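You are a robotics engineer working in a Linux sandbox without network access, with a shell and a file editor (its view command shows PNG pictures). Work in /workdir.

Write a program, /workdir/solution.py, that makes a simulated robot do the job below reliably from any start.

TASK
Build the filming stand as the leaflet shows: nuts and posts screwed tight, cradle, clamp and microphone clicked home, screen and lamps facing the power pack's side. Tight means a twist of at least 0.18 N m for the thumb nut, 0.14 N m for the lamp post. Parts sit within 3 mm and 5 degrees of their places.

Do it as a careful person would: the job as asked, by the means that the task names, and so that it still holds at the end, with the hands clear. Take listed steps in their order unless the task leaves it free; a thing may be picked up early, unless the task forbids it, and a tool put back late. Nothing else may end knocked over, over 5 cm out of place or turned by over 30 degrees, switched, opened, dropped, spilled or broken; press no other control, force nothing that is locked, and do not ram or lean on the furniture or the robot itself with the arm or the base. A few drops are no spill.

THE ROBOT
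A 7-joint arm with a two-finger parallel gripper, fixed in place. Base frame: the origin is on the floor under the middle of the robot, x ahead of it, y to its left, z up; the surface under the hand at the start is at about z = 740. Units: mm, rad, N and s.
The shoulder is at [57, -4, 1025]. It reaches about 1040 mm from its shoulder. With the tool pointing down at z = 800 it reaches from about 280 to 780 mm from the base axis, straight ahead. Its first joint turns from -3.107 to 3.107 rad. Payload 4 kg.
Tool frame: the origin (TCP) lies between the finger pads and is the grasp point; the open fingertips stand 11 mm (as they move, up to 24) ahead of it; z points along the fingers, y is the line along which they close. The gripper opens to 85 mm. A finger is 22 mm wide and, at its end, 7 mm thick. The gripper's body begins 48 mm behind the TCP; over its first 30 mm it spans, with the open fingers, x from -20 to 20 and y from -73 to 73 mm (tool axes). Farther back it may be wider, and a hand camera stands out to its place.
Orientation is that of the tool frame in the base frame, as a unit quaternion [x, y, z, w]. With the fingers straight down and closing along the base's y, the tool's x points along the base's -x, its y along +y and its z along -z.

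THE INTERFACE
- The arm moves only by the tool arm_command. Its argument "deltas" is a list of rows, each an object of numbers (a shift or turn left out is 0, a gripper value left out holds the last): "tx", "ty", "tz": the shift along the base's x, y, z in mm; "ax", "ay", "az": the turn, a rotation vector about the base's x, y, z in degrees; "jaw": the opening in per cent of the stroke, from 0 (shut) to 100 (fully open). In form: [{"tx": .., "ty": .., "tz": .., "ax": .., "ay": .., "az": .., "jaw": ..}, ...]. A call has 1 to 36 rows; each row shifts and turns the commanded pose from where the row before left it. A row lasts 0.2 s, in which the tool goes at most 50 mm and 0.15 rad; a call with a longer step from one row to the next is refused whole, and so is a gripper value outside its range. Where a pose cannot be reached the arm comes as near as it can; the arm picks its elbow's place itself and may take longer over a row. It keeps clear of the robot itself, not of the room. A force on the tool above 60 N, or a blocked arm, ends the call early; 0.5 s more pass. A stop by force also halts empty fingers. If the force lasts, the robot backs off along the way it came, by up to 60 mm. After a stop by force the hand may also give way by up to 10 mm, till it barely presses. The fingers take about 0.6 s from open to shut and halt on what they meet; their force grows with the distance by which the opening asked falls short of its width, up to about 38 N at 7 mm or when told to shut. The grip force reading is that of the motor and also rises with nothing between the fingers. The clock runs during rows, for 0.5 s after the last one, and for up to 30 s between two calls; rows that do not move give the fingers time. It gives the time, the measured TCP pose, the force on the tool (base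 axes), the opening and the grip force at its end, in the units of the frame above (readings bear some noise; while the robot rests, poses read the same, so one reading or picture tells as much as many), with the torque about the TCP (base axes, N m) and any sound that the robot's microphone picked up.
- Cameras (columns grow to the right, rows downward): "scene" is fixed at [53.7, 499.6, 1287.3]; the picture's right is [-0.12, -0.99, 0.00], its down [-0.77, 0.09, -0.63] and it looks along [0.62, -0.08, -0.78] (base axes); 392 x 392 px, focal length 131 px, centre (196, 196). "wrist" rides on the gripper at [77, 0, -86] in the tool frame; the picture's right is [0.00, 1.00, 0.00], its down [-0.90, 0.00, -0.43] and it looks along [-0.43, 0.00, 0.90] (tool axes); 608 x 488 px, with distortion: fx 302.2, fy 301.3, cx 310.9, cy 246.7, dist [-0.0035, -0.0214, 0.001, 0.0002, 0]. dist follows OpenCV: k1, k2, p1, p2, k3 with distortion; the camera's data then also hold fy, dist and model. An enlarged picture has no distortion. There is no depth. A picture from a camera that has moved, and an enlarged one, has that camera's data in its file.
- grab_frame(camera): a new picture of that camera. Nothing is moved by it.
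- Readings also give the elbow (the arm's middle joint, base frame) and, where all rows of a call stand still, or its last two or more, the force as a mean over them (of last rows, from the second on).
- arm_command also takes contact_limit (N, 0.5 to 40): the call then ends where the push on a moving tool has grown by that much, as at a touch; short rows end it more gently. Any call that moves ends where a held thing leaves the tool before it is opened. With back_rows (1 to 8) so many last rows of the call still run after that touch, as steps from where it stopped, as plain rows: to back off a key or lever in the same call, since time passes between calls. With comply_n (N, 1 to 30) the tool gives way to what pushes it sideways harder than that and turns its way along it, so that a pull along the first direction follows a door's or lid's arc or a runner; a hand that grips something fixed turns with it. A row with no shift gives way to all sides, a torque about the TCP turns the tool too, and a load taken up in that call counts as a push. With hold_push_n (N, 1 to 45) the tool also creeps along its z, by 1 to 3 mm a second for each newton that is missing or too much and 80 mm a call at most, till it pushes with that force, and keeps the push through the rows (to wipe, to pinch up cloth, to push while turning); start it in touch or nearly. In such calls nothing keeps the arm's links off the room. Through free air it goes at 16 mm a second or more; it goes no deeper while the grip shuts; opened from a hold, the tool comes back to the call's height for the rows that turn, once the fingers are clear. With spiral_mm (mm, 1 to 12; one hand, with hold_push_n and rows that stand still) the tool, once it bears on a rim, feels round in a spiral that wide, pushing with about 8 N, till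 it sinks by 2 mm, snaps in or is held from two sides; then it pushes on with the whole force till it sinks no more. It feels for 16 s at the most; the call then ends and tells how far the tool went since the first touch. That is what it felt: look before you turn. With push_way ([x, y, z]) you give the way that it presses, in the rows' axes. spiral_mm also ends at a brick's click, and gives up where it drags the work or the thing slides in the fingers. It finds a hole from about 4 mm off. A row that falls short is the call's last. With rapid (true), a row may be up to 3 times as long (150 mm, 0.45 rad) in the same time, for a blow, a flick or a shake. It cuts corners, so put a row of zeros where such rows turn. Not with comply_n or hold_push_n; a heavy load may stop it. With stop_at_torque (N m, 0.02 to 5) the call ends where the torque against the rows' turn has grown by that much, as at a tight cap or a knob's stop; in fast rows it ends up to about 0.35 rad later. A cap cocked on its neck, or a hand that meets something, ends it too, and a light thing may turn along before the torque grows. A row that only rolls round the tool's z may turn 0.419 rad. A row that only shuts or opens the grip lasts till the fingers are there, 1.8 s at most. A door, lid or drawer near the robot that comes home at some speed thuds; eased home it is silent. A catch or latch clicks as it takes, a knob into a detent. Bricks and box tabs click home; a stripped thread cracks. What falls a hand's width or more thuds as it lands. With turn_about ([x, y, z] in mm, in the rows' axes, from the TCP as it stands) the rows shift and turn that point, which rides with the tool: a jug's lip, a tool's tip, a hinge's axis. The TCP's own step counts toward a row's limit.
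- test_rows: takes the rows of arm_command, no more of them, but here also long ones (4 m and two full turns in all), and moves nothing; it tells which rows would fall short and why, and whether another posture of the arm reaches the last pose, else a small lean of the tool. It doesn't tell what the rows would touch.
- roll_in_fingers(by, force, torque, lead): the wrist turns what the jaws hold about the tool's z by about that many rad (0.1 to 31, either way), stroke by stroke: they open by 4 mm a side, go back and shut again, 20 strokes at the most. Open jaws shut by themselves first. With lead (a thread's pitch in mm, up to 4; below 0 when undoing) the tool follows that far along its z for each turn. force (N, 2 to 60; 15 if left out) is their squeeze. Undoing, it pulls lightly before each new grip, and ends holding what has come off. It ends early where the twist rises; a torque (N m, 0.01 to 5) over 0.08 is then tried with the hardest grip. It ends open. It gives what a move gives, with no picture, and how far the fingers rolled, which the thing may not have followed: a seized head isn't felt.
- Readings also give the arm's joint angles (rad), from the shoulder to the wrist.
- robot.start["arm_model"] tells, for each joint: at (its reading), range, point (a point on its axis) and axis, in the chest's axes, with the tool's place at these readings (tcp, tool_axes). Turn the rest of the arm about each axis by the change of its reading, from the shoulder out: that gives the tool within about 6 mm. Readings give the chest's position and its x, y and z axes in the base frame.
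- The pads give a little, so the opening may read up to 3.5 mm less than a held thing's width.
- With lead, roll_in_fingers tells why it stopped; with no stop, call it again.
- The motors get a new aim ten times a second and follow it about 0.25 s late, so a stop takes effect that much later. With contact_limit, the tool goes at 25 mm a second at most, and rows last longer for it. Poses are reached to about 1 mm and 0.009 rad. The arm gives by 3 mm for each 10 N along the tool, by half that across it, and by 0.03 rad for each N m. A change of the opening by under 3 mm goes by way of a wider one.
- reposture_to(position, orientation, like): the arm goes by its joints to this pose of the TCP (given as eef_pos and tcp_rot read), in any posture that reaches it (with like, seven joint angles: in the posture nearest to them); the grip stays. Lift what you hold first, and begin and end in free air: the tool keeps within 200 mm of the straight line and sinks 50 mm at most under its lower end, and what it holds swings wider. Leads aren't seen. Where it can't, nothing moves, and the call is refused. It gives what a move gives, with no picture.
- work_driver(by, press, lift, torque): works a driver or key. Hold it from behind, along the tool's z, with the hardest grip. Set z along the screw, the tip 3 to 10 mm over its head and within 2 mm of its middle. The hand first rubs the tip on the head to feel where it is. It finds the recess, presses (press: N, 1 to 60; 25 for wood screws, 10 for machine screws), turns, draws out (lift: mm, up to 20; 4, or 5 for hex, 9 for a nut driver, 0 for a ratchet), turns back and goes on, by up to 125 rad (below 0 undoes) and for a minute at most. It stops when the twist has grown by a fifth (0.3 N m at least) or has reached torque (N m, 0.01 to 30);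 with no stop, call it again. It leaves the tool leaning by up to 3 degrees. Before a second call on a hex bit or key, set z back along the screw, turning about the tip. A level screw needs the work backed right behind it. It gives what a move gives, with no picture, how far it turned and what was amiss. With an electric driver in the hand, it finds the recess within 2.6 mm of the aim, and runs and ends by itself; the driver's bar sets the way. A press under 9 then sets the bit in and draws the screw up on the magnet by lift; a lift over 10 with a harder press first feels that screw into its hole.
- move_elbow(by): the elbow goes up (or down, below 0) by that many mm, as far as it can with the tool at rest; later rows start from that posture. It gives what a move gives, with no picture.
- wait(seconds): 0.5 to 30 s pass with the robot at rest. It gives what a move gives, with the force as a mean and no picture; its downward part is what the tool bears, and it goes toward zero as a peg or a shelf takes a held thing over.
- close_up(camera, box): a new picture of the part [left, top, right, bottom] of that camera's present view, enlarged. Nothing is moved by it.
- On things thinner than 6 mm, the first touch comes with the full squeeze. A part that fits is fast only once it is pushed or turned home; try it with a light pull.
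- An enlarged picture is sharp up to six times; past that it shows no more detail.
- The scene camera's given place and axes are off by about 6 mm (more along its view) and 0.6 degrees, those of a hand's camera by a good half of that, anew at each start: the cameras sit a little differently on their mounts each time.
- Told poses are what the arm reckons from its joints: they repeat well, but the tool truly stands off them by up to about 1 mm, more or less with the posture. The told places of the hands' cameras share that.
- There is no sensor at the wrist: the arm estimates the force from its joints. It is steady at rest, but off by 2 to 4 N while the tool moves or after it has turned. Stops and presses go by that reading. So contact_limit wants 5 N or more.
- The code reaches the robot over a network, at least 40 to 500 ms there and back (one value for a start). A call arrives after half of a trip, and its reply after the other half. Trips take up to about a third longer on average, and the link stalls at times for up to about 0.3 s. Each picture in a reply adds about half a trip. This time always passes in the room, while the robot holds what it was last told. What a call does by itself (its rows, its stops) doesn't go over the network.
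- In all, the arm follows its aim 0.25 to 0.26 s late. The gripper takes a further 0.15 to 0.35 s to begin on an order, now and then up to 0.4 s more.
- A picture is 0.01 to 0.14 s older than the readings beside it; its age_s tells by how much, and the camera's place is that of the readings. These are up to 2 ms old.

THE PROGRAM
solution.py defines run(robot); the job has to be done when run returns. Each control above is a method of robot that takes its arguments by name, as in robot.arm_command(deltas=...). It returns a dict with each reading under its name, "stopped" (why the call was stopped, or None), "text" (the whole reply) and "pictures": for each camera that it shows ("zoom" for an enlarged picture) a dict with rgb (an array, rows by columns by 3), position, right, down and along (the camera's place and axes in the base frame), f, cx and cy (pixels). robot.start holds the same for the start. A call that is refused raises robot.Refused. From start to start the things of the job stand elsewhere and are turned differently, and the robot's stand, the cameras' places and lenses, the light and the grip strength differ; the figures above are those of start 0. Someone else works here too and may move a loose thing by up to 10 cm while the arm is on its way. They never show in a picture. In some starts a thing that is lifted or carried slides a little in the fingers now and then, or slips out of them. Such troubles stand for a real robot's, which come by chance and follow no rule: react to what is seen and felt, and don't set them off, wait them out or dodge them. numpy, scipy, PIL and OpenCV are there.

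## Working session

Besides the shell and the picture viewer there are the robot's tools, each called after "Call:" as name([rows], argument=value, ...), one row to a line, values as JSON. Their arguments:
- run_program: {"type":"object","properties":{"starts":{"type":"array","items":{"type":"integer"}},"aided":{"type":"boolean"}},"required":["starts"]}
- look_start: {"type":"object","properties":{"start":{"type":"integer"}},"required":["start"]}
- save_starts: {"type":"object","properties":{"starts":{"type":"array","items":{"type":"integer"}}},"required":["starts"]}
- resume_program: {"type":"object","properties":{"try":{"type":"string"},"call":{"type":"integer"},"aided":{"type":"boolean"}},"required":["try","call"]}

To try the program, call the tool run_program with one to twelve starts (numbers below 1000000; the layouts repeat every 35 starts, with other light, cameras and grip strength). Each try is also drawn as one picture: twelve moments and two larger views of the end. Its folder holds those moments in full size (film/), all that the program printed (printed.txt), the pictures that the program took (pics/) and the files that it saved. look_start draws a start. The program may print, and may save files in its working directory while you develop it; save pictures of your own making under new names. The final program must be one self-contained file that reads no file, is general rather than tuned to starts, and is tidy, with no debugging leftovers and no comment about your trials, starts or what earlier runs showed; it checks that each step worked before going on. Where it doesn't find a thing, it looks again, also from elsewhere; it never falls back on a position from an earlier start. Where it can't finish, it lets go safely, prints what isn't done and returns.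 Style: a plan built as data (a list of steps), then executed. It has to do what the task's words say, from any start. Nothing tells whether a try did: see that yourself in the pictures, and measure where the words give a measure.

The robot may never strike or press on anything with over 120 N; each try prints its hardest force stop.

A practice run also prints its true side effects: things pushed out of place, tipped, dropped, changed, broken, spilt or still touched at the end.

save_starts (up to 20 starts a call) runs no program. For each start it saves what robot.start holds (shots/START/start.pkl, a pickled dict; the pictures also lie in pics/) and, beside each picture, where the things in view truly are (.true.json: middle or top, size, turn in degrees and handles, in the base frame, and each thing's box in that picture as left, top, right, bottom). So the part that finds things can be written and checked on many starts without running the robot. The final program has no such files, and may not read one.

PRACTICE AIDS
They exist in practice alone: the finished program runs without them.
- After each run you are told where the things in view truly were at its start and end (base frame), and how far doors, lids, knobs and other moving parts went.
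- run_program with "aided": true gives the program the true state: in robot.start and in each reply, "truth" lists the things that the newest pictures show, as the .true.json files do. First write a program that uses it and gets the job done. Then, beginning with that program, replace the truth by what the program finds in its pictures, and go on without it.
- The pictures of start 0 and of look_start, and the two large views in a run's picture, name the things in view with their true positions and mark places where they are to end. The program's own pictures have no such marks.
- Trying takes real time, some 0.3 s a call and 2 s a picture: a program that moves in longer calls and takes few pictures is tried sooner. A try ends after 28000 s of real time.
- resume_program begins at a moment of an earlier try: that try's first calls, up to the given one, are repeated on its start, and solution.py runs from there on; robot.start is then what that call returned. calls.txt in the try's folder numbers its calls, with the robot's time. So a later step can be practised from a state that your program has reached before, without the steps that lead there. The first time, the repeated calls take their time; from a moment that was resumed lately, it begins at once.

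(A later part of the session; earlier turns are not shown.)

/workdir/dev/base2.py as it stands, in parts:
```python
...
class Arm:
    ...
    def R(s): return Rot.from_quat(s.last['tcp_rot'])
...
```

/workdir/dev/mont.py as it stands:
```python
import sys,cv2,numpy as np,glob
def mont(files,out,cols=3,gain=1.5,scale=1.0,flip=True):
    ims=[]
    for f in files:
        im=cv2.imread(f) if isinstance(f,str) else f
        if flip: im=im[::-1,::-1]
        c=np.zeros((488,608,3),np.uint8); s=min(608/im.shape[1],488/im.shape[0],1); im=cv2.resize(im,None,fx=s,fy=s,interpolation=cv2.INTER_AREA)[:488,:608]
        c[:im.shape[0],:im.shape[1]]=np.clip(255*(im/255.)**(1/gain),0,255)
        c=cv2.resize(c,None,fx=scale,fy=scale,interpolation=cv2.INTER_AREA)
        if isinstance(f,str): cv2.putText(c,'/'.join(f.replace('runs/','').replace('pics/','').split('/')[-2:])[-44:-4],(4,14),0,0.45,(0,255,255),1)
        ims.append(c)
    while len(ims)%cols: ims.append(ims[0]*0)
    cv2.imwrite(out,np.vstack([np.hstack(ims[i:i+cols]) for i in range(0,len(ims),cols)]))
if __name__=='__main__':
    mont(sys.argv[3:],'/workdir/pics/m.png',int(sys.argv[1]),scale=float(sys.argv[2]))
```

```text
go [  31.4  409.  1030. ] err [-0.55  0.2  -0.5 ] [ 0.25 -0.23  0.29] None [0.846, 0.557, -1.285, 1.581, 0.545, 1.412, 2.609] [3.3, 2.4, -0.2] 7.0
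go [  81.6  619.6 1030. ] err [ 0.13 -0.22 -0.2 ] [-0.32  0.49 -0.11] None [1.285, 0.958, -1.002, 0.63, 0.77, 1.78, 2.857] [1.1, 2.6, 0.3] 8.8
go [ 322.   561.9 1030. ] err [-0.26  0.06 -0.7 ] [ 0.    0.   -0.33] None [0.885, 0.946, -0.972, 0.649, 0.75, 1.761, 2.85] [1.6, 3.4, 0.8] 11.6
go [ 638.8  222.3 1030. ] err [0.1  0.35 1.4 ] [ 0.09  0.13 -0.03] None [0.136, 0.929, -0.88, 0.637, 0.675, 1.751, 2.887] [0.8, 1.3, 0.0] 14.5
go [ 679.6  -21.6 1030. ] err [ 0.98 -0.53 -0.4 ] [-0.35 -0.34  0.27] None [-0.262, 0.918, -0.85, 0.653, 0.656, 1.731, 2.894] [1.7, 0.8, 0.6] 17.2
go [431.5 347.5 930.1] err [-0.69  0.01 -0.3 ] [ 0.06  0.15 -0.33] None [0.204, 0.812, -1.049, 1.436, 0.707, 1.304, 2.62] [2.5, 2.3, 0.4] 20.4
go [431.5 318.  930.1] err [ 0.81 -0.08  0.1 ] [-0.11  0.04 -0.03] None [0.302, 0.628, -0.672, 1.513, 0.415, 1.147, 1.302] [-1.6, 0.1, 0.7] 23.5
go [402.  318.  930.1] err [-0.48  0.22 -0.1 ] [-0.11 -0.04  0.18] None [0.562, 0.503, -0.281, 1.607, 0.157, 1.052, -0.098] [-1.2, -0.3, 2.0] 26.6
go [411.5 328.2 920. ] err [ 0.6 -0.2  0.1] [-0.06 -0.15 -0.08] None [0.572, 0.545, -0.272, 1.571, 0.166, 1.051, -0.106] [-2.0, -0.9, -0.4] 27.6
go [411.5 328.2 920. ] err [-0.2 -0.4  0.5] [-0.06 -0.15 -0.08] None [0.574, 0.541, -0.274, 1.576, 0.164, 1.047, -0.108] [-1.6, -0.6, -0.1] 28.4
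go [411.5 328.2 920. ] err [ 0.   0.7 -0.5] [ 0.49  0.33 -0.08] None [0.564, 0.545, -0.279, 1.574, 0.155, 1.044, -0.098] [-0.5, -0.2, 2.3] 29.2
time: 29.2
eef_pos: [411.5, 328.9, 919.5]
tcp_rot: [0.924, 0.382, -0.001, -0.005]
force: [-0.5, -0.2, 2.3]
wrist_torque: [0.18, -0.37, -0.07]
gripper_width: 85.2
finger_force: 0.0
joint angles: [0.564, 0.545, -0.279, 1.574, 0.155, 1.044, -0.098]
elbow: [246.0, 111.0, 1386.0]
joints allow a turn about the tool's z of: [4.014, -3.84]
chest position: [-0.1, 0.2, 1024.7]
chest axes: [[1.0, 0.0, 0.0], [0.0, 1.0, 0.0], [0.0, 0.0, 1.0]]

start 8: the program ran to its end; ended at 36 s after 27 calls; force stops 0; side effects: none; picture: runs/007_start8/film.png
truly, at the start (base frame, mm): cross bar middle [599.0, 447.0, 759.0], turned -47.0 degrees; spacer tube middle [52.0, 487.0, 757.0], turned -125.0 degrees; video lamp middle [554.0, 101.0, 764.0], turned -16.0 degrees; warm filter middle [691.0, 251.0, 775.0], turned -52.0 degrees; spacer tube middle [124.0, 590.0, 757.0], turned -99.0 degrees; video lamp middle [605.0, 202.0, 764.0], turned -173.0 degrees; warm filter middle [743.0, 185.0, 775.0], turned -52.0 degrees; filming phone middle [402.0, 638.0, 774.0], turned -44.0 degrees; foam windscreen middle [333.0, 402.0, 755.0], turned -17.0 degrees; power pack middle [315.0, 276.0, 752.0], turned 153.0 degrees; shutter remote middle [653.0, 107.0, 747.0], turned 12.0 degrees; thumb nut middle [172.0, 632.0, 747.0], turned 32.0 degrees; lamp post middle [456.0, 168.0, 768.0], turned -80.0 degrees; thumb nut middle [190.0, 469.0, 747.0], turned 165.0 degrees; lamp post middle [848.0, 120.0, 768.0], turned -69.0 degrees; phone cradle middle [304.0, 625.0, 778.0], turned 134.0 degrees
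truly, at the end (base frame, mm): cross bar middle [599.0, 447.0, 759.0], turned -47.0 degrees; spacer tube middle [52.0, 487.0, 757.0], turned -125.0 degrees; video lamp middle [554.0, 101.0, 764.0], turned -16.0 degrees; warm filter middle [691.0, 251.0, 775.0], turned -52.0 degrees; spacer tube middle [124.0, 590.0, 757.0], turned -99.0 degrees; video lamp middle [605.0, 202.0, 764.0], turned -173.0 degrees; warm filter middle [743.0, 185.0, 775.0], turned -52.0 degrees; filming phone middle [402.0, 638.0, 774.0], turned -44.0 degrees; foam windscreen middle [333.0, 402.0, 755.0], turned -17.0 degrees; power pack middle [315.0, 276.0, 752.0], turned 153.0 degrees; shutter remote middle [653.0, 107.0, 747.0], turned 12.0 degrees; thumb nut middle [172.0, 632.0, 747.0], turned 32.0 degrees; lamp post middle [456.0, 168.0, 768.0], turned -80.0 degrees; thumb nut middle [190.0, 469.0, 747.0], turned 165.0 degrees; lamp post middle [848.0, 120.0, 768.0], turned -69.0 degrees; phone cradle middle [304.0, 625.0, 778.0], turned 134.0 degrees
go [ 460.4  -88.4 1030. ] err [ 0.45  0.61 -0.6 ] [0.01 0.11 0.05] None [-0.436, 0.281, -0.288, 1.595, 0.084, 1.279, 3.06] [0.6, -0.3, -0.4] 3.7
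go [ 441.3  150.6 1030. ] err [ 0.05 -1.78 -0.1 ] [ 0.27 -0.18  0.02] None [-0.04, 0.307, -0.545, 1.595, 0.161, 1.281, 2.988] [0.7, 1.4, -0.1] 6.6
go [ 291.9  338.1 1030. ] err [-0.05  0.62  0.6 ] [-0.51 -0.27 -0.01] None [0.419, 0.363, -0.778, 1.578, 0.269, 1.316, 2.876] [0.6, 2.4, -0.5] 8.7
go [  63.2  410.  1030. ] err [-0.44 -0.39 -0.6 ] [ 0.24  0.08 -0.03] None [0.894, 0.407, -0.96, 1.588, 0.34, 1.319, 2.805] [1.3, 3.9, -1.6] 10.9
go [ 129.7  616.1 1030. ] err [ 0.02  0.13 -0.3 ] [-0.06  0.41  0.13] None [1.246, 0.906, -0.764, 0.644, 0.576, 1.724, 2.92] [0.8, 2.5, -1.8] 13.0
go [ 364.9  539.9 1030. ] err [-0.56  1.33  0.6 ] [ 0.1   0.06 -0.29] None [0.864, 0.894, -0.7, 0.644, 0.532, 1.714, 2.929] [0.1, 2.8, -1.2] 15.9
go [ 654.3  176.6 1030. ] err [ 0.28 -0.08  0.  ] [-0.15  0.21  0.13] None [0.122, 0.876, -0.585, 0.646, 0.443, 1.702, 2.971] [0.0, 1.0, -0.2] 19.8
go [ 676.1  -69.7 1030. ] err [ 0.23 -0.42 -0.2 ] [ 0.22 -0.13 -0.09] None [-0.271, 0.862, -0.525, 0.656, 0.389, 1.684, 2.986] [0.0, 0.4, 0.0] 22.1
go [527.5 375.5 930.1] err [ 0.71 -0.49 -0.1 ] [-0.21 -0.09 -0.23] None [0.393, 0.878, -0.675, 1.038, 0.515, 1.379, 2.948] [0.5, 2.3, -0.2] 26.2
go [527.5 346.  930.1] err [-0.99  1.02  0.2 ] [-0.19 -0.17  0.18] None [0.475, 0.766, -0.342, 1.138, 0.25, 1.278, 1.559] [-0.7, 0.1, 0.7] 29.5
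go [498.  346.  930.1] err [ 1.02 -0.78  0.  ] [0.17 0.19 0.03] None [0.67, 0.681, 0.014, 1.255, -0.012, 1.206, 0.131] [0.3, -2.7, 0.5] 32.9
go [509.  355.2 920.1] err [-0.9  0.5 -0.6] [-0.12 -0.3  -0.08] None [0.679, 0.721, 0.017, 1.215, -0.007, 1.204, 0.119] [-0.8, -2.9, 2.3] 34.4
go [509.  355.2 920.1] err [0.3 0.4 0.5] [0.17 0.19 0.03] None [0.672, 0.724, 0.014, 1.204, -0.012, 1.215, 0.127] [-0.8, -2.6, 2.0] 35.3
go [509.  355.2 920.1] err [-0.4 -0.9  0.3] [ 0.06  0.15 -0.08] None [0.672, 0.723, 0.014, 1.21, -0.012, 1.213, 0.127] [-0.1, -2.9, 1.2] 36.2
time: 36.2
eef_pos: [508.6, 354.3, 920.4]
tcp_rot: [0.924, 0.382, -0.001, -0.001]
force: [-0.1, -2.9, 1.2]
wrist_torque: [0.6, -0.09, 0.08]
gripper_width: 85.3
finger_force: 0.2
joint angles: [0.672, 0.723, 0.014, 1.21, -0.012, 1.213, 0.127]
elbow: [281.0, 168.8, 1340.9]
joints allow a turn about the tool's z of: [3.665, -3.491]
chest position: [0.1, -0.0, 1024.9]
chest axes: [[1.0, 0.0, 0.0], [0.0, 1.0, 0.0], [0.0, 0.0, 1.0]]

start 9: the program ran to its end; ended at 42 s after 27 calls; force stops 0; side effects: none; picture: runs/007_start9/film.png
truly, at the start (base frame, mm): cross bar middle [550.0, 431.0, 759.0], turned -43.0 degrees; spacer tube middle [467.0, 618.0, 757.0], turned -49.0 degrees; video lamp middle [698.0, 205.0, 764.0], turned -175.0 degrees; warm filter middle [760.0, 318.0, 775.0], turned -58.0 degrees; video lamp middle [841.0, 150.0, 764.0], turned 149.0 degrees; warm filter middle [804.0, 246.0, 775.0], turned -58.0 degrees; filming phone middle [336.0, 671.0, 774.0], turned -50.0 degrees; foam windscreen middle [296.0, 483.0, 755.0], turned -176.0 degrees; power pack middle [371.0, 231.0, 752.0], turned 44.0 degrees; lamp post middle [628.0, 38.0, 768.0], turned 177.0 degrees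; thumb nut middle [160.0, 532.0, 747.0], turned -52.0 degrees; lamp post middle [766.0, 167.0, 768.0], turned 37.0 degrees; phone cradle middle [312.0, 581.0, 771.0], turned -45.0 degrees; microphone middle [236.0, 452.0, 769.0], turned -68.0 degrees; stand foot middle [447.0, 362.0, 776.0], turned -45.0 degrees; microphone block middle [236.0, 452.0, 747.0], turned -68.0 degrees
truly, at the end (base frame, mm): cross bar middle [550.0, 431.0, 759.0], turned -43.0 degrees; video lamp middle [698.0, 205.0, 764.0], turned -175.0 degrees; video lamp middle [841.0, 150.0, 764.0], turned 149.0 degrees; warm filter middle [804.0, 246.0, 775.0], turned -58.0 degrees; filming phone middle [336.0, 671.0, 774.0], turned -50.0 degrees; foam windscreen middle [296.0, 483.0, 755.0], turned -176.0 degrees; power pack middle [371.0, 231.0, 752.0], turned 44.0 degrees; shutter remote middle [556.0, 124.0, 747.0], turned -126.0 degrees; thumb nut middle [107.0, 495.0, 747.0], turned 102.0 degrees; lamp post middle [628.0, 38.0, 768.0], turned 177.0 degrees; thumb nut middle [160.0, 532.0, 747.0], turned -52.0 degrees; lamp post middle [766.0, 167.0, 768.0], turned 37.0 degrees; phone cradle middle [312.0, 581.0, 771.0], turned -45.0 degrees; top clamp middle [135.0, 417.0, 751.0], turned 112.0 degrees; microphone middle [236.0, 452.0, 769.0], turned -68.0 degrees; stand foot middle [447.0, 362.0, 776.0], turned -45.0 degrees
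go [ 463.1  -74.8 1030. ] err [ 0.17 -0.53  0.1 ] [ 0.1  -0.12  0.07] None [-0.415, 0.281, -0.298, 1.595, 0.084, 1.278, 3.063] [-1.7, 0.3, -0.6] 3.5
go [ 436.   163.4 1030. ] err [-0.12  0.16 -0.6 ] [-0.34 -0.07 -0.06] None [0.0, 0.314, -0.555, 1.59, 0.175, 1.288, 2.967] [-0.1, -0.1, 0.8] 6.3
go [ 280.3  345.8 1030. ] err [ 0.66 -0.36  1.  ] [ 0.15  0.21 -0.26] None [0.428, 0.361, -0.791, 1.581, 0.258, 1.309, 2.887] [-1.2, 0.5, 1.1] 9.7
go [  49.3  409.9 1030. ] err [-1.02 -0.86 -0.7 ] [-0.16 -0.33  0.21] None [0.937, 0.415, -0.963, 1.581, 0.351, 1.333, 2.798] [-0.8, 0.6, 1.0] 12.3
go [ 108.7  618.1 1030. ] err [ 1.18  0.72 -0.6 ] [ 0.18  0.48 -0.11] None [1.272, 0.904, -0.773, 0.654, 0.579, 1.714, 2.915] [-0.2, 1.1, 2.5] 14.9
go [ 346.4  549.9 1030. ] err [-1.25  0.89  0.4 ] [-0.02 -0.41  0.44] None [0.897, 0.89, -0.707, 0.653, 0.541, 1.71, 2.932] [0.5, 0.8, 1.9] 18.3
go [ 648.   196.7 1030. ] err [ 0.01 -0.36  1.1 ] [ 0.09  0.13 -0.3 ] None [0.15, 0.874, -0.593, 0.644, 0.443, 1.702, 2.964] [-1.8, -1.1, 0.0] 22.1
go [ 678.1  -48.7 1030. ] err [ 0.22  0.52 -0.1 ] [ 0.23 -0.01  0.26] None [-0.236, 0.864, -0.531, 0.654, 0.394, 1.686, 2.988] [-1.5, 1.2, -0.6] 24.7
go [478.5 359.5 930.1] err [-0.79  0.11 -0.1 ] [-0.12 -0.3  -0.08] None [0.351, 0.775, -0.717, 1.271, 0.508, 1.274, 2.855] [-0.7, 0.2, 1.9] 28.6
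go [478.5 330.  930.1] err [ 0.71 -0.78  0.2 ] [ 0.21 -0.09  0.08] None [0.459, 0.653, -0.36, 1.358, 0.234, 1.169, 1.515] [-1.4, 0.2, -2.6] 32.4
go [449.  330.  930.1] err [ 0.22 -0.28 -0.1 ] [ 0.21  0.09 -0.33] None [0.705, 0.572, 0.01, 1.457, -0.009, 1.11, 0.089] [-1.2, -0.2, -2.4] 36.5
go [459.2 339.7 920. ] err [ 0.   0.1 -0.5] [ 0.21  0.09 -0.08] None [0.707, 0.613, 0.009, 1.419, -0.009, 1.108, 0.089] [-1.5, -0.3, -2.0] 39.4
go [459.2 339.7 920. ] err [-0.1 -0.6  0.5] [-0.32 -0.13  0.18] None [0.712, 0.613, 0.012, 1.415, -0.002, 1.114, 0.087] [-1.5, -1.1, -2.3] 40.6
go [459.2 339.7 920. ] err [ 0.3  0.5 -1. ] [-0.32 -0.13  0.18] None [0.712, 0.616, 0.01, 1.414, -0.002, 1.114, 0.086] [-1.2, -0.8, -2.5] 41.7
time: 41.7
eef_pos: [459.5, 340.2, 919.0]
tcp_rot: [0.923, 0.384, 0.0, 0.003]
force: [-1.2, -0.8, -2.5]
wrist_torque: [0.42, -0.18, -0.67]
gripper_width: 85.3
finger_force: 0.2
joint angles: [0.712, 0.616, 0.01, 1.414, -0.002, 1.114, 0.086]
elbow: [247.8, 154.9, 1368.1]
joints allow a turn about the tool's z of: [3.84, -3.665]
chest position: [-0.0, 0.0, 1024.7]
chest axes: [[1.0, 0.0, 0.0], [0.0, 1.0, 0.0], [0.0, 0.0, 1.0]]

start 10: the program ran to its end; ended at 34 s after 27 calls; force stops 0; side effects: none; picture: runs/007_start10/film.png
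truly, at the start (base frame, mm): cross bar middle [508.0, 474.0, 759.0], turned -45.0 degrees; spacer tube middle [185.0, 448.0, 757.0], turned 42.0 degrees; video lamp middle [500.0, 229.0, 764.0], turned 65.0 degrees; warm filter middle [601.0, 280.0, 775.0], turned -51.0 degrees; spacer tube middle [217.0, 372.0, 757.0], turned -123.0 degrees; video lamp middle [524.0, 21.0, 764.0], turned -10.0 degrees; warm filter middle [654.0, 215.0, 775.0], turned -51.0 degrees; filming phone middle [286.0, 649.0, 774.0], turned -34.0 degrees; foam windscreen middle [98.0, 683.0, 755.0], turned 99.0 degrees; power pack middle [325.0, 238.0, 752.0], turned 139.0 degrees; shutter remote middle [779.0, 337.0, 747.0], turned -7.0 degrees; thumb nut middle [159.0, 352.0, 747.0], turned -49.0 degrees; lamp post middle [248.0, 247.0, 768.0], turned 135.0 degrees; thumb nut middle [190.0, 521.0, 747.0], turned -155.0 degrees; lamp post middle [517.0, 151.0, 768.0], turned 26.0 degrees; phone cradle middle [225.0, 585.0, 771.0], turned -39.0 degrees
truly, at the end (base frame, mm): cross bar middle [508.0, 474.0, 759.0], turned -45.0 degrees; spacer tube middle [185.0, 448.0, 757.0], turned 42.0 degrees; video lamp middle [500.0, 229.0, 764.0], turned 65.0 degrees; warm filter middle [601.0, 280.0, 775.0], turned -51.0 degrees; video lamp middle [524.0, 21.0, 764.0], turned -10.0 degrees; warm filter middle [654.0, 215.0, 775.0], turned -51.0 degrees; filming phone middle [286.0, 649.0, 774.0], turned -34.0 degrees; foam windscreen middle [98.0, 683.0, 755.0], turned 99.0 degrees; power pack middle [325.0, 238.0, 752.0], turned 139.0 degrees; shutter remote middle [779.0, 337.0, 747.0], turned -7.0 degrees; lamp post middle [248.0, 247.0, 768.0], turned 135.0 degrees; thumb nut middle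 [190.0, 521.0, 747.0], turned -155.0 degrees; lamp post middle [517.0, 151.0, 768.0], turned 26.0 degrees; phone cradle middle [225.0, 585.0, 771.0], turned -39.0 degrees; top clamp middle [312.0, 738.0, 751.0], turned 56.0 degrees; microphone middle [92.0, 498.0, 769.0], turned -45.0 degrees
go [ 469.   -28.7 1030. ] err [ 0.71 -0.31  0.7 ] [ 0.22 -0.24  0.11] None [-0.298, 0.279, -0.293, 1.595, 0.08, 1.276, 3.068] [-0.5, 1.2, 0.7] 3.9
go [ 415.1  204.9 1030. ] err [-0.62  0.38  0.5 ] [-0.42  0.24 -0.19] None [0.119, 0.318, -0.552, 1.581, 0.173, 1.3, 2.965] [0.5, 1.0, 0.4] 5.9
go [ 239.8  368.5 1030. ] err [ 0.78 -1.06 -0.8 ] [ 0.    0.   -0.23] None [0.564, 0.353, -0.759, 1.588, 0.248, 1.3, 2.896] [-0.4, 2.3, 0.9] 8.6
go [   3.  406. 1030.] err [-0.43 -0.02  0.1 ] [ 0.09 -0.08  0.45] None [1.058, 0.405, -0.941, 1.581, 0.337, 1.328, 2.819] [0.3, 1.9, 0.3] 10.4
go [  38.5  619.6 1030. ] err [0.4  0.07 0.  ] [-0.17  0.48 -0.04] None [1.395, 0.906, -0.752, 0.641, 0.565, 1.724, 2.923] [-0.9, 0.7, 1.6] 12.2
go [ 282.3  578.8 1030. ] err [-1.42  0.93  0.6 ] [ 0.17 -0.44 -0.08] None [1.014, 0.887, -0.689, 0.656, 0.527, 1.703, 2.929] [-0.6, 2.2, 1.6] 14.8
go [ 622.   261.9 1030. ] err [ 0.23 -0.89 -1.1 ] [-0.14  0.09 -0.03] None [0.269, 0.873, -0.576, 0.653, 0.435, 1.693, 2.967] [-0.5, 2.4, 1.3] 17.9
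go [ 679.6   21.5 1030. ] err [0.57 1.4  0.2 ] [ 0.   -0.11 -0.15] None [-0.115, 0.862, -0.515, 0.653, 0.387, 1.684, 2.985] [-0.5, 0.6, 0.5] 20.6
go [436.5 402.5 930.1] err [ 1.11 -0.69  0.8 ] [0.11 0.04 0.18] None [0.464, 0.766, -0.691, 1.269, 0.48, 1.269, 2.777] [-0.8, 1.3, 0.5] 24.4
go [436.5 373.  930.1] err [-1.09  0.32 -1.3 ] [-0.11  0.04  0.08] None [0.592, 0.646, -0.33, 1.37, 0.213, 1.162, 1.414] [1.4, 1.0, 0.2] 28.2
go [407.  373.  930.1] err [-0.88  0.22  0.5 ] [ 0.09 -0.21 -0.33] None [0.846, 0.567, 0.04, 1.464, -0.023, 1.108, -0.023] [2.3, 0.0, -2.1] 31.3
go [416.1 383.2 920.6] err [ 1.3 -0.5 -0.5] [-0.41  0.08  0.28] None [0.843, 0.614, 0.038, 1.414, -0.021, 1.119, -0.01] [1.3, 0.1, -1.9] 32.3
go [416.1 383.2 920.6] err [-0.6  0.1  0.4] [ 0.42  0.18 -0.23] None [0.838, 0.607, 0.035, 1.424, -0.03, 1.11, -0.012] [1.5, 0.3, -2.4] 33.1
go [416.1 383.2 920.6] err [ 0.3 -0.1 -0.4] [ 0.13 -0.32 -0.23] None [0.843, 0.607, 0.038, 1.426, -0.023, 1.103, -0.019] [1.4, 0.2, -2.7] 33.9
time: 33.9
eef_pos: [416.4, 383.1, 920.2]
tcp_rot: [0.925, 0.381, 0.003, 0.0]
force: [1.4, 0.2, -2.7]
wrist_torque: [0.22, -0.19, -0.08]
gripper_width: 85.1
finger_force: 0.0
joint angles: [0.843, 0.607, 0.038, 1.426, -0.023, 1.103, -0.019]
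elbow: [224.0, 175.9, 1370.1]
joints allow a turn about the tool's z of: [3.84, -3.84]
chest position: [-0.0, -0.1, 1024.7]
chest axes: [[1.0, 0.0, 0.0], [0.0, 1.0, 0.0], [0.0, 0.0, 1.0]]

start 11: the program ran to its end; ended at 34 s after 27 calls; force stops 0; side effects: none; picture: runs/007_start11/film.png
truly, at the start (base frame, mm): cross bar middle [639.0, 41.0, 759.0], turned -91.0 degrees; spacer tube middle [392.0, 216.0, 757.0], turned -118.0 degrees; video lamp middle [586.0, -276.0, 764.0], turned 58.0 degrees; spacer tube middle [347.0, 54.0, 757.0], turned 21.0 degrees; video lamp middle [425.0, -145.0, 764.0], turned 148.0 degrees; warm filter middle [699.0, -306.0, 775.0], turned -115.0 degrees; filming phone middle [651.0, 296.0, 774.0], turned -90.0 degrees; power pack middle [424.0, -261.0, 752.0], turned 87.0 degrees; shutter remote middle [340.0, -209.0, 747.0], turned 168.0 degrees; thumb nut middle [469.0, 500.0, 747.0], turned -107.0 degrees; lamp post middle [546.0, -389.0, 768.0], turned -64.0 degrees; thumb nut middle [528.0, 450.0, 747.0], turned 114.0 degrees; lamp post middle [395.0, -85.0, 768.0], turned 28.0 degrees; phone cradle middle [572.0, 276.0, 771.0], turned -88.0 degrees; top clamp middle [637.0, 450.0, 751.0], turned 174.0 degrees; microphone middle [474.0, 287.0, 769.0], turned -77.0 degrees
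truly, at the end (base frame, mm): cross bar middle [639.0, 41.0, 759.0], turned -91.0 degrees; spacer tube middle [392.0, 216.0, 757.0], turned -118.0 degrees; video lamp middle [586.0, -276.0, 764.0], turned 58.0 degrees; spacer tube middle [347.0, 54.0, 757.0], turned 21.0 degrees; video lamp middle [425.0, -145.0, 764.0], turned 148.0 degrees; warm filter middle [699.0, -306.0, 775.0], turned -115.0 degrees; filming phone middle [651.0, 296.0, 774.0], turned -90.0 degrees; power pack middle [424.0, -261.0, 752.0], turned 87.0 degrees; shutter remote middle [340.0, -209.0, 747.0], turned 168.0 degrees; lamp post middle [546.0, -389.0, 768.0], turned -64.0 degrees; lamp post middle [395.0, -85.0, 768.0], turned 28.0 degrees; phone cradle middle [572.0, 276.0, 771.0], turned -88.0 degrees; microphone middle [474.0, 287.0, 769.0], turned -77.0 degrees; stand foot middle [522.0, 40.0, 776.0], turned -90.0 degrees; bar rest middle [639.0, 41.0, 745.0], turned -1.0 degrees; cradle block middle [572.0, 276.0, 746.0], turned -88.0 degrees
go [ 345.5 -294.3 1030. ] err [-0.96 -0.5   0.4 ] [-0.11  0.04  0.08] None [-1.145, 0.297, -0.452, 1.592, 0.134, 1.283, 3.012] [0.3, 1.4, -0.8] 3.2
go [ 461.2  -84.4 1030. ] err [ 1.27  1.26 -1.  ] [-0.14 -0.22 -0.06] None [-0.7, 0.337, -0.677, 1.588, 0.218, 1.292, 2.922] [-0.2, 0.0, 0.1] 5.6
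go [ 439.8  154.4 1030. ] err [-0.91  0.07  0.2 ] [0.11 0.02 0.02] None [-0.237, 0.384, -0.88, 1.583, 0.3, 1.316, 2.845] [1.6, -1.9, 0.9] 7.9
go [ 288.5  340.4 1030. ] err [-0.12 -0.71  0.3 ] [-0.15  0.05 -0.08] None [0.272, 0.443, -1.045, 1.578, 0.389, 1.351, 2.758] [0.0, -2.9, 2.3] 10.1
go [ 457.5  475.8 1030. ] err [-0.18  0.07 -0.5 ] [-0.1   0.21  0.03] None [0.654, 0.916, -0.819, 0.646, 0.625, 1.735, 2.902] [-1.0, -3.3, 2.0] 12.1
go [ 611.8  282.7 1030. ] err [ 0.3  -0.19  0.4 ] [ 0.05 -0.22 -0.05] None [0.264, 0.899, -0.756, 0.654, 0.574, 1.716, 2.916] [0.1, -1.5, 1.1] 14.7
go [ 653.3 -180.  1030. ] err [-0.11  0.56  0.2 ] [0.47 0.05 0.19] None [-0.475, 0.881, -0.627, 0.646, 0.466, 1.705, 2.96] [0.2, 0.3, 0.4] 17.9
go [ 535.8 -397.5 1030. ] err [ 0.17 -0.12  0.7 ] [-0.11  0.04 -0.  ] None [-0.866, 0.876, -0.597, 0.646, 0.454, 1.702, 2.962] [0.6, 2.3, -0.2] 20.0
go [537.9  41.  930.1] err [ 0.14 -0.7  -0.2 ] [-0.57 -0.11 -0.46] None [-0.382, 0.639, -0.78, 1.552, 0.489, 1.152, 2.632] [0.7, -0.8, 1.1] 23.6
go [517.   20.1 930.1] err [ 0.6   0.66 -0.7 ] [0.16 0.   0.16] None [-0.223, 0.501, -0.396, 1.637, 0.215, 1.047, 1.337] [-0.7, 4.0, -2.3] 27.0
go [496.1  41.  930.1] err [-0.04 -0.5   0.7 ] [-0.23 -0.11 -0.11] None [0.079, 0.422, -0.019, 1.714, 0.014, 1.005, -0.105] [-0.2, 6.2, -2.1] 30.4
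go [506.1  50.5 920.8] err [-0.3  0.3  0.3] [-0.34 -0.    0.11] None [0.098, 0.457, -0.021, 1.693, 0.017, 0.993, -0.126] [-0.9, 5.5, -2.9] 31.9
go [506.1  50.5 920.8] err [ 0.1  0.  -0.3] [0.46 0.23 0.11] None [0.086, 0.461, -0.026, 1.689, 0.003, 0.995, -0.11] [-0.6, 5.7, -2.5] 32.8
go [506.1  50.5 920.8] err [0.1 0.  0.9] [-0.23 -0.    0.11] None [0.098, 0.457, -0.023, 1.691, 0.016, 0.993, -0.124] [-0.5, 5.5, -2.3] 33.6
time: 33.6
eef_pos: [506.2, 50.5, 921.7]
tcp_rot: [1.0, 0.001, 0.0, 0.002]
force: [-0.5, 5.5, -2.3]
wrist_torque: [-0.92, 0.17, -0.29]
gripper_width: 85.3
finger_force: 0.0
joint angles: [0.098, 0.457, -0.023, 1.691, 0.016, 0.993, -0.124]
elbow: [245.0, 13.0, 1402.0]
joints allow a turn about the tool's z of: [4.014, -4.189]
chest position: [-0.0, 0.0, 1024.8]
chest axes: [[1.0, 0.0, 0.0], [0.0, 1.0, 0.0], [0.0, 0.0, 1.0]]
```

```bash
cd /workdir/runs/; ls; cat 007_start0/printed.txt | head -50
```

```text
002_start1
004_start0
005_start0
006_start0
007_start0
007_start1
007_start10
007_start11
007_start2
007_start3
007_start4
007_start5
007_start6
007_start7
007_start8
007_start9
go [ 465.7  -59.1 1030. ] err [0.48 0.09 0.  ] [-0.01 -0.11 -0.09] None [-0.935, 0.545, -1.26, 1.578, 0.524, 1.405, 2.625] [-0.5, 0.2, 1.3] 2.4
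go [ 429.4  177.9 1030. ] err [-0.3   1.61  0.5 ] [-0.14  0.09 -0.06] None [-0.347, 0.576, -1.311, 1.573, 0.562, 1.431, 2.585] [-0.2, -0.5, 0.7] 4.5
go [ 266.8  354.  1030. ] err [-0.47 -0.64 -1.  ] [-0.16  0.04  0.19] None [0.227, 0.602, -1.36, 1.58, 0.592, 1.445, 2.56] [-0.8, 0.2, 1.1] 6.7
go [  33.4  409.1 1030. ] err [ 1.46 -1.04 -0.2 ] [ 0.24  0.25 -0.15] None [0.803, 0.62, -1.396, 1.585, 0.613, 1.454, 2.536] [-1.8, 1.6, 0.9] 9.6
go [  84.7  619.5 1030. ] err [-0.23 -0.31  1.1 ] [0.  0.  0.1] None [1.269, 0.972, -1.084, 0.642, 0.845, 1.792, 2.833] [-1.7, 0.3, 0.7] 12.3
go [ 324.8  560.6 1030. ] err [-1.72  0.5  -1.1 ] [ 0.06 -0.1  -0.04] None [0.866, 0.972, -1.087, 0.653, 0.846, 1.785, 2.822] [-1.3, 0.9, 1.7] 15.2
go [ 639.9  219.3 1030. ] err [ 1.28 -0.6   0.5 ] [-0.02  0.11  0.02] None [0.11, 0.963, -1.03, 0.63, 0.803, 1.785, 2.85] [-1.0, 0.6, 1.3] 19.0
go [ 679.5  -24.7 1030. ] err [-0.81  0.33 -0.9 ] [ 0.23  0.22 -0.12] None [-0.293, 0.951, -0.995, 0.649, 0.766, 1.768, 2.848] [0.4, 1.5, 0.8] 21.1
go [452.5 363.5 930.1] err [-0.09  0.81 -0.3 ] [-0.12 -0.3   0.03] None [0.222, 0.901, -1.129, 1.333, 0.81, 1.391, 2.599] [0.0, 1.0, 0.8] 24.5
go [452.5 334.  930.1] err [ 0.71 -0.88  0.3 ] [-0.15 -0.06 -0.03] None [0.267, 0.723, -0.792, 1.412, 0.527, 1.227, 1.241] [2.0, 0.4, 1.0] 28.6
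go [423.  334.  930.1] err [ 0.72 -0.68  0.4 ] [-0.04  0.11 -0.23] None [0.483, 0.579, -0.414, 1.506, 0.248, 1.112, -0.164] [4.2, -1.9, -0.3] 31.9
go [433.7 343.3 920.5] err [-0.6  0.7 -0.9] [-0.15  0.06  0.03] None [0.499, 0.621, -0.407, 1.466, 0.258, 1.11, -0.166] [2.9, -2.6, 0.8] 33.2
go [433.7 343.3 920.5] err [0.7 0.6 0.6] [-0.04  0.11  0.03] None [0.497, 0.62, -0.407, 1.464, 0.258, 1.112, -0.164] [3.6, -2.1, 0.0] 34.1
go [433.7 343.3 920.5] err [ 0. -1.  0.] [ 0.47 -0.55  0.03] None [0.492, 0.609, -0.407, 1.485, 0.26, 1.089, -0.168] [2.6, -1.4, 1.1] 35.0
time: 35.0
eef_pos: [433.7, 342.3, 920.5]
tcp_rot: [0.924, 0.383, 0.006, -0.002]
force: [2.6, -1.4, 1.1]
wrist_torque: [0.51, 0.82, -0.17]
gripper_width: 85.2
finger_force: 0.1
joint angles: [0.492, 0.609, -0.407, 1.485, 0.26, 1.089, -0.168]
elbow: [273.0, 108.0, 1371.0]
joints allow a turn about the tool's z of: [3.84, -3.84]
chest position: [-0.1, 0.0, 1025.0]
chest axes: [[1.0, 0.0, 0.0], [0.0, 1.0, 0.0], [0.0, 0.0, 1.0]]
```

```bash
cd /workdir && python3 dev/mont.py 4 0.75 runs/007_start7/{s?,c?,f0}.png; python3 - <<'E'
import pickle,glob
for s in range(12):
    T={}
    for f in sorted(glob.glob(f'/workdir/runs/007_start{s}/*.pkl')):
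        for t in pickle.load(open(f,'rb'))['truth']:
            T[(t['name'],tuple(t['centre']))]=t
    if s in(1,7):
        for k in sorted(T): print('   ',k,T[k]['size'],T[k]['yaw'],T[k]['foot_top_z'])
    print(s,len(T))
E
```

```text
0 18
    ('cross bar', (600.0, 481.0, 759.0)) [326.0, 30.0, 17.0] -42.0 [751.0, 768.0]
    ('filming phone', (399.0, 695.0, 774.0)) [122.0, 8.0, 57.0] -59.0 [746.0, 803.0]
    ('foam windscreen', (226.0, 396.0, 755.0)) [30.0, 30.0, 31.0] 123.0 [740.0, 771.0]
    ('lamp post', (547.0, 232.0, 768.0)) [23.0, 23.0, 56.0] -136.0 [740.0, 795.0]
    ('lamp post', (623.0, 91.0, 768.0)) [23.0, 23.0, 56.0] -117.0 [740.0, 795.0]
    ('phone cradle', (323.0, 646.0, 778.0)) [138.0, 22.0, 52.0] 138.0 [752.0, 804.0]
    ('power pack', (626.0, 199.0, 752.0)) [80.0, 30.0, 24.0] -127.0 [740.0, 764.0]
    ('shutter remote', (459.0, 236.0, 747.0)) [30.0, 30.0, 15.0] -148.0 [740.0, 755.0]
    ('spacer tube', (147.0, 688.0, 757.0)) [22.0, 22.0, 35.0] 80.0 [740.0, 775.0]
    ('spacer tube', (221.0, 509.0, 757.0)) [22.0, 22.0, 35.0] 3.0 [740.0, 775.0]
    ('thumb nut', (189.0, 550.0, 747.0)) [28.0, 28.0, 15.0] 49.0 [740.0, 755.0]
    ('thumb nut', (343.0, 514.0, 747.0)) [28.0, 28.0, 15.0] -87.0 [740.0, 755.0]
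    ('top clamp', (342.0, 323.0, 751.0)) [50.0, 17.0, 23.0] 111.0 [740.0, 763.0]
    ('video lamp', (642.0, 320.0, 764.0)) [56.0, 34.0, 48.0] 22.0 [740.0, 788.0]
    ('video lamp', (706.0, 147.0, 764.0)) [56.0, 34.0, 48.0] -34.0 [740.0, 788.0]
    ('warm filter', (772.0, 308.0, 775.0)) [50.0, 2.0, 58.0] -66.0 [746.0, 804.0]
    ('warm filter', (807.0, 232.0, 775.0)) [50.0, 2.0, 58.0] -66.0 [746.0, 804.0]
1 17
2 21
3 18
4 18
5 18
6 19
    ('cross bar', (503.0, 419.0, 759.0)) [326.0, 30.0, 17.0] -45.0 [751.0, 768.0]
    ('filming phone', (313.0, 652.0, 774.0)) [122.0, 8.0, 57.0] -50.0 [746.0, 803.0]
    ('foam windscreen', (84.0, 383.0, 755.0)) [30.0, 30.0, 31.0] 55.0 [740.0, 771.0]
    ('lamp post', (267.0, 318.0, 768.0)) [23.0, 23.0, 56.0] 110.0 [740.0, 795.0]
    ('lamp post', (398.0, 105.0, 768.0)) [23.0, 23.0, 56.0] -6.0 [740.0, 795.0]
    ('phone cradle', (243.0, 563.0, 771.0)) [138.0, 22.0, 52.0] -43.0 [745.0, 797.0]
    ('power pack', (603.0, 56.0, 752.0)) [80.0, 30.0, 24.0] 178.0 [740.0, 764.0]
    ('shutter remote', (625.0, 397.0, 747.0)) [30.0, 30.0, 15.0] 152.0 [740.0, 755.0]
    ('spacer tube', (90.0, 588.0, 757.0)) [22.0, 22.0, 35.0] 36.0 [740.0, 775.0]
    ('spacer tube', (187.0, 334.0, 757.0)) [22.0, 22.0, 35.0] -90.0 [740.0, 775.0]
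    ('thumb nut', (94.0, 443.0, 747.0)) [28.0, 28.0, 15.0] 32.0 [740.0, 755.0]
    ('thumb nut', (99.0, 515.0, 747.0)) [28.0, 28.0, 15.0] -47.0 [740.0, 755.0]
    ('top clamp', (394.0, 185.0, 751.0)) [50.0, 17.0, 23.0] 17.0 [740.0, 763.0]
    ('video lamp', (301.0, 234.0, 764.0)) [56.0, 34.0, 48.0] -156.0 [740.0, 788.0]
    ('video lamp', (529.0, 132.0, 764.0)) [56.0, 34.0, 48.0] -11.0 [740.0, 788.0]
    ('warm filter', (653.0, 183.0, 775.0)) [50.0, 2.0, 58.0] -13.0 [746.0, 804.0]
    ('warm filter', (735.0, 165.0, 775.0)) [50.0, 2.0, 58.0] -13.0 [746.0, 804.0]
7 17
8 16
9 22
10 18
11 21
```

View /workdir/pics/m.png

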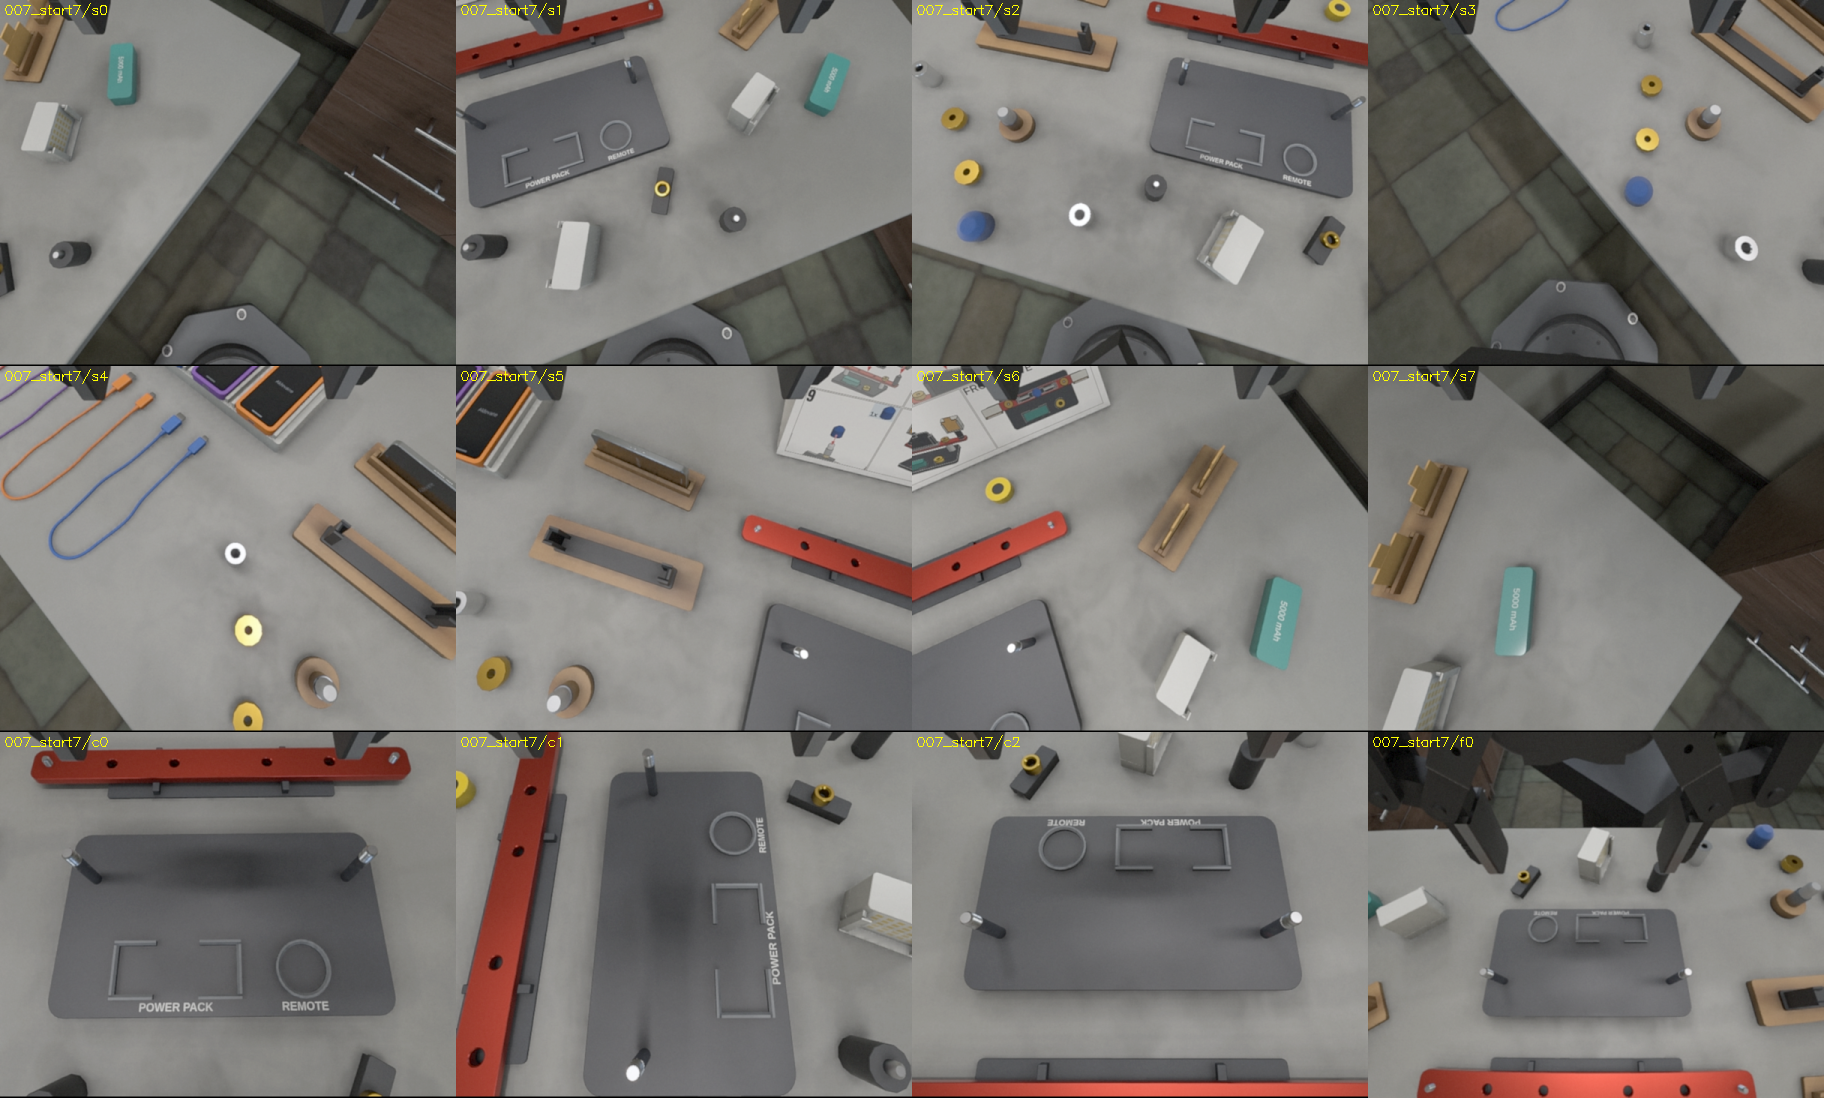

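```bash
cd /workdir && python3 - <<'E'
import pickle,glob,numpy as np,cv2
from scipy.spatial.transform import Rotation as Rot
for s in range(12):
    o=[];rr=[];tb=[];ns=[]
    for f in sorted(glob.glob(f'/workdir/runs/007_start{s}/[sc]?.pkl')):
        d=pickle.load(open(f,'rb')); c=d['cam']; R=Rot.from_quat(d['last']['tcp_rot'])
        o.append(R.inv().apply(c['position']-d['last']['eef_pos'])); rr.append(np.r_[R.inv().apply(c['along']),R.inv().apply(c['right'])])
        im=cv2.imread(f[:-3]+'png').astype(float); g=im.mean(2); tb.append(np.percentile(g,80))
        ns.append(np.median(np.abs(g-cv2.GaussianBlur(g,(0,0),2)))*1.48)
    print(s,np.mean(o,0).round(2),np.std(o,0).round(2),np.mean(rr,0).round(4),np.round(tb),np.round(np.mean(ns),2),np.median(cv2.imread(f'/workdir/runs/007_start{s}/s5.png').reshape(-1,3),0))
print(c)
E
python3 dev/mont.py 4 0.75 runs/007_start{1,8,3,9,10,6,11,5}/s5.png runs/007_start{5,10,9,4}/s6.png
```

```text
0 [ 76.74  -0.72 -86.75] [0.86 0.65 0.26] [-4.312e-01  0.000e+00  9.022e-01 -2.000e-04  1.000e+00 -1.000e-04] [ 92. 106. 108.  97. 102. 103. 115. 119. 113. 110. 106.] 2.57 [ 89.  98. 104.]
1 [ 76.62  -0.59 -86.72] [1.   0.57 0.29] [-4.301e-01 -5.000e-04  9.028e-01 -2.000e-04  1.000e+00  4.000e-04] [112. 117. 121.  77. 112. 115. 124. 121. 105. 114. 105.] 0.97 [ 87.  99. 108.]
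2 [ 7.747e+01 -8.000e-02 -8.661e+01] [0.5  0.58 0.19] [-4.304e-01 -9.000e-04  9.026e-01 -1.000e-04  1.000e+00  1.000e-03] [147. 146. 158. 144. 141. 155. 150. 152. 167. 142. 148.] 1.92 [146. 156. 165.]
3 [ 7.615e+01  6.000e-02 -8.679e+01] [0.61 0.92 0.19] [-4.301e-01  0.000e+00  9.028e-01 -5.000e-04  1.000e+00 -3.000e-04] [107. 105. 117. 100. 108. 109. 108. 129. 123. 107. 104.] 1.48 [108. 113. 113.]
4 [ 76.19   0.2  -86.91] [0.78 0.86 0.27] [-4.311e-01 -1.000e-04  9.023e-01 -9.000e-04  1.000e+00 -3.000e-04] [ 99.  95. 113.  96. 108. 105. 112. 122. 107. 103. 115.] 1.13 [ 86.  97. 106.]
5 [ 77.18   0.11 -86.65] [0.57 0.54 0.22] [-4.299e-01  0.000e+00  9.029e-01 -5.000e-04  1.000e+00 -3.000e-04] [ 99.  97. 108. 109. 107. 106. 117. 110. 120. 111. 109.] 1.64 [101. 109. 112.]
6 [ 76.54   0.46 -86.8 ] [0.72 0.89 0.15] [-4.323e-01  5.000e-04  9.018e-01  9.000e-04  1.000e+00 -1.000e-04] [ 97. 104. 119. 113. 108. 108. 111. 115. 112. 100. 102.] 1.34 [ 90.  98. 101.]
7 [ 76.54  -0.87 -86.83] [0.83 0.75 0.2 ] [-4.299e-01  4.000e-04  9.029e-01 -4.000e-04  1.000e+00 -7.000e-04] [ 99. 106. 109. 107. 108. 117. 115. 122. 121. 120. 102.] 1.09 [106. 110. 114.]
8 [ 76.09  -0.12 -86.96] [0.69 0.86 0.27] [-4.297e-01  6.000e-04  9.030e-01 -4.000e-04  1.000e+00 -8.000e-04] [138. 169. 169. 166. 176. 166. 163. 165. 176. 150. 159.] 1.03 [152. 163. 166.]
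9 [ 7.612e+01  1.000e-02 -8.660e+01] [0.72 1.02 0.35] [-4.303e-01  9.000e-04  9.027e-01 -5.000e-04  1.000e+00 -1.300e-03] [141. 149. 140. 161. 156. 158. 170. 169. 167. 154. 159.] 1.93 [139. 153. 166.]
10 [ 76.33   0.34 -86.52] [0.52 0.44 0.24] [-4.294e-01  1.600e-03  9.031e-01  3.500e-03  1.000e+00 -1.000e-04] [ 97.  95. 107. 106. 111. 108. 114. 120. 115. 112. 108.] 1.12 [ 97. 105. 107.]
11 [ 76.78  -0.55 -86.61] [0.57 0.66 0.14] [-4.306e-01  6.000e-04  9.025e-01  1.100e-03  1.000e+00 -2.000e-04] [ 89.  90.  84.  96.  93.  89. 104. 101.  97.  93.  90.] 1.1 [79. 86. 89.]
{'position': array([ 477. , -349.3, 1116.9]), 'right': array([ 0.6409,  0.7676, -0.0053]), 'down': array([ 0.6944, -0.5768,  0.4302]), 'along': array([ 0.3271, -0.2794, -0.9027]), 'f': 428.9, 'cx': 304.0, 'cy': 366.3, 'age_s': 0.031}
```

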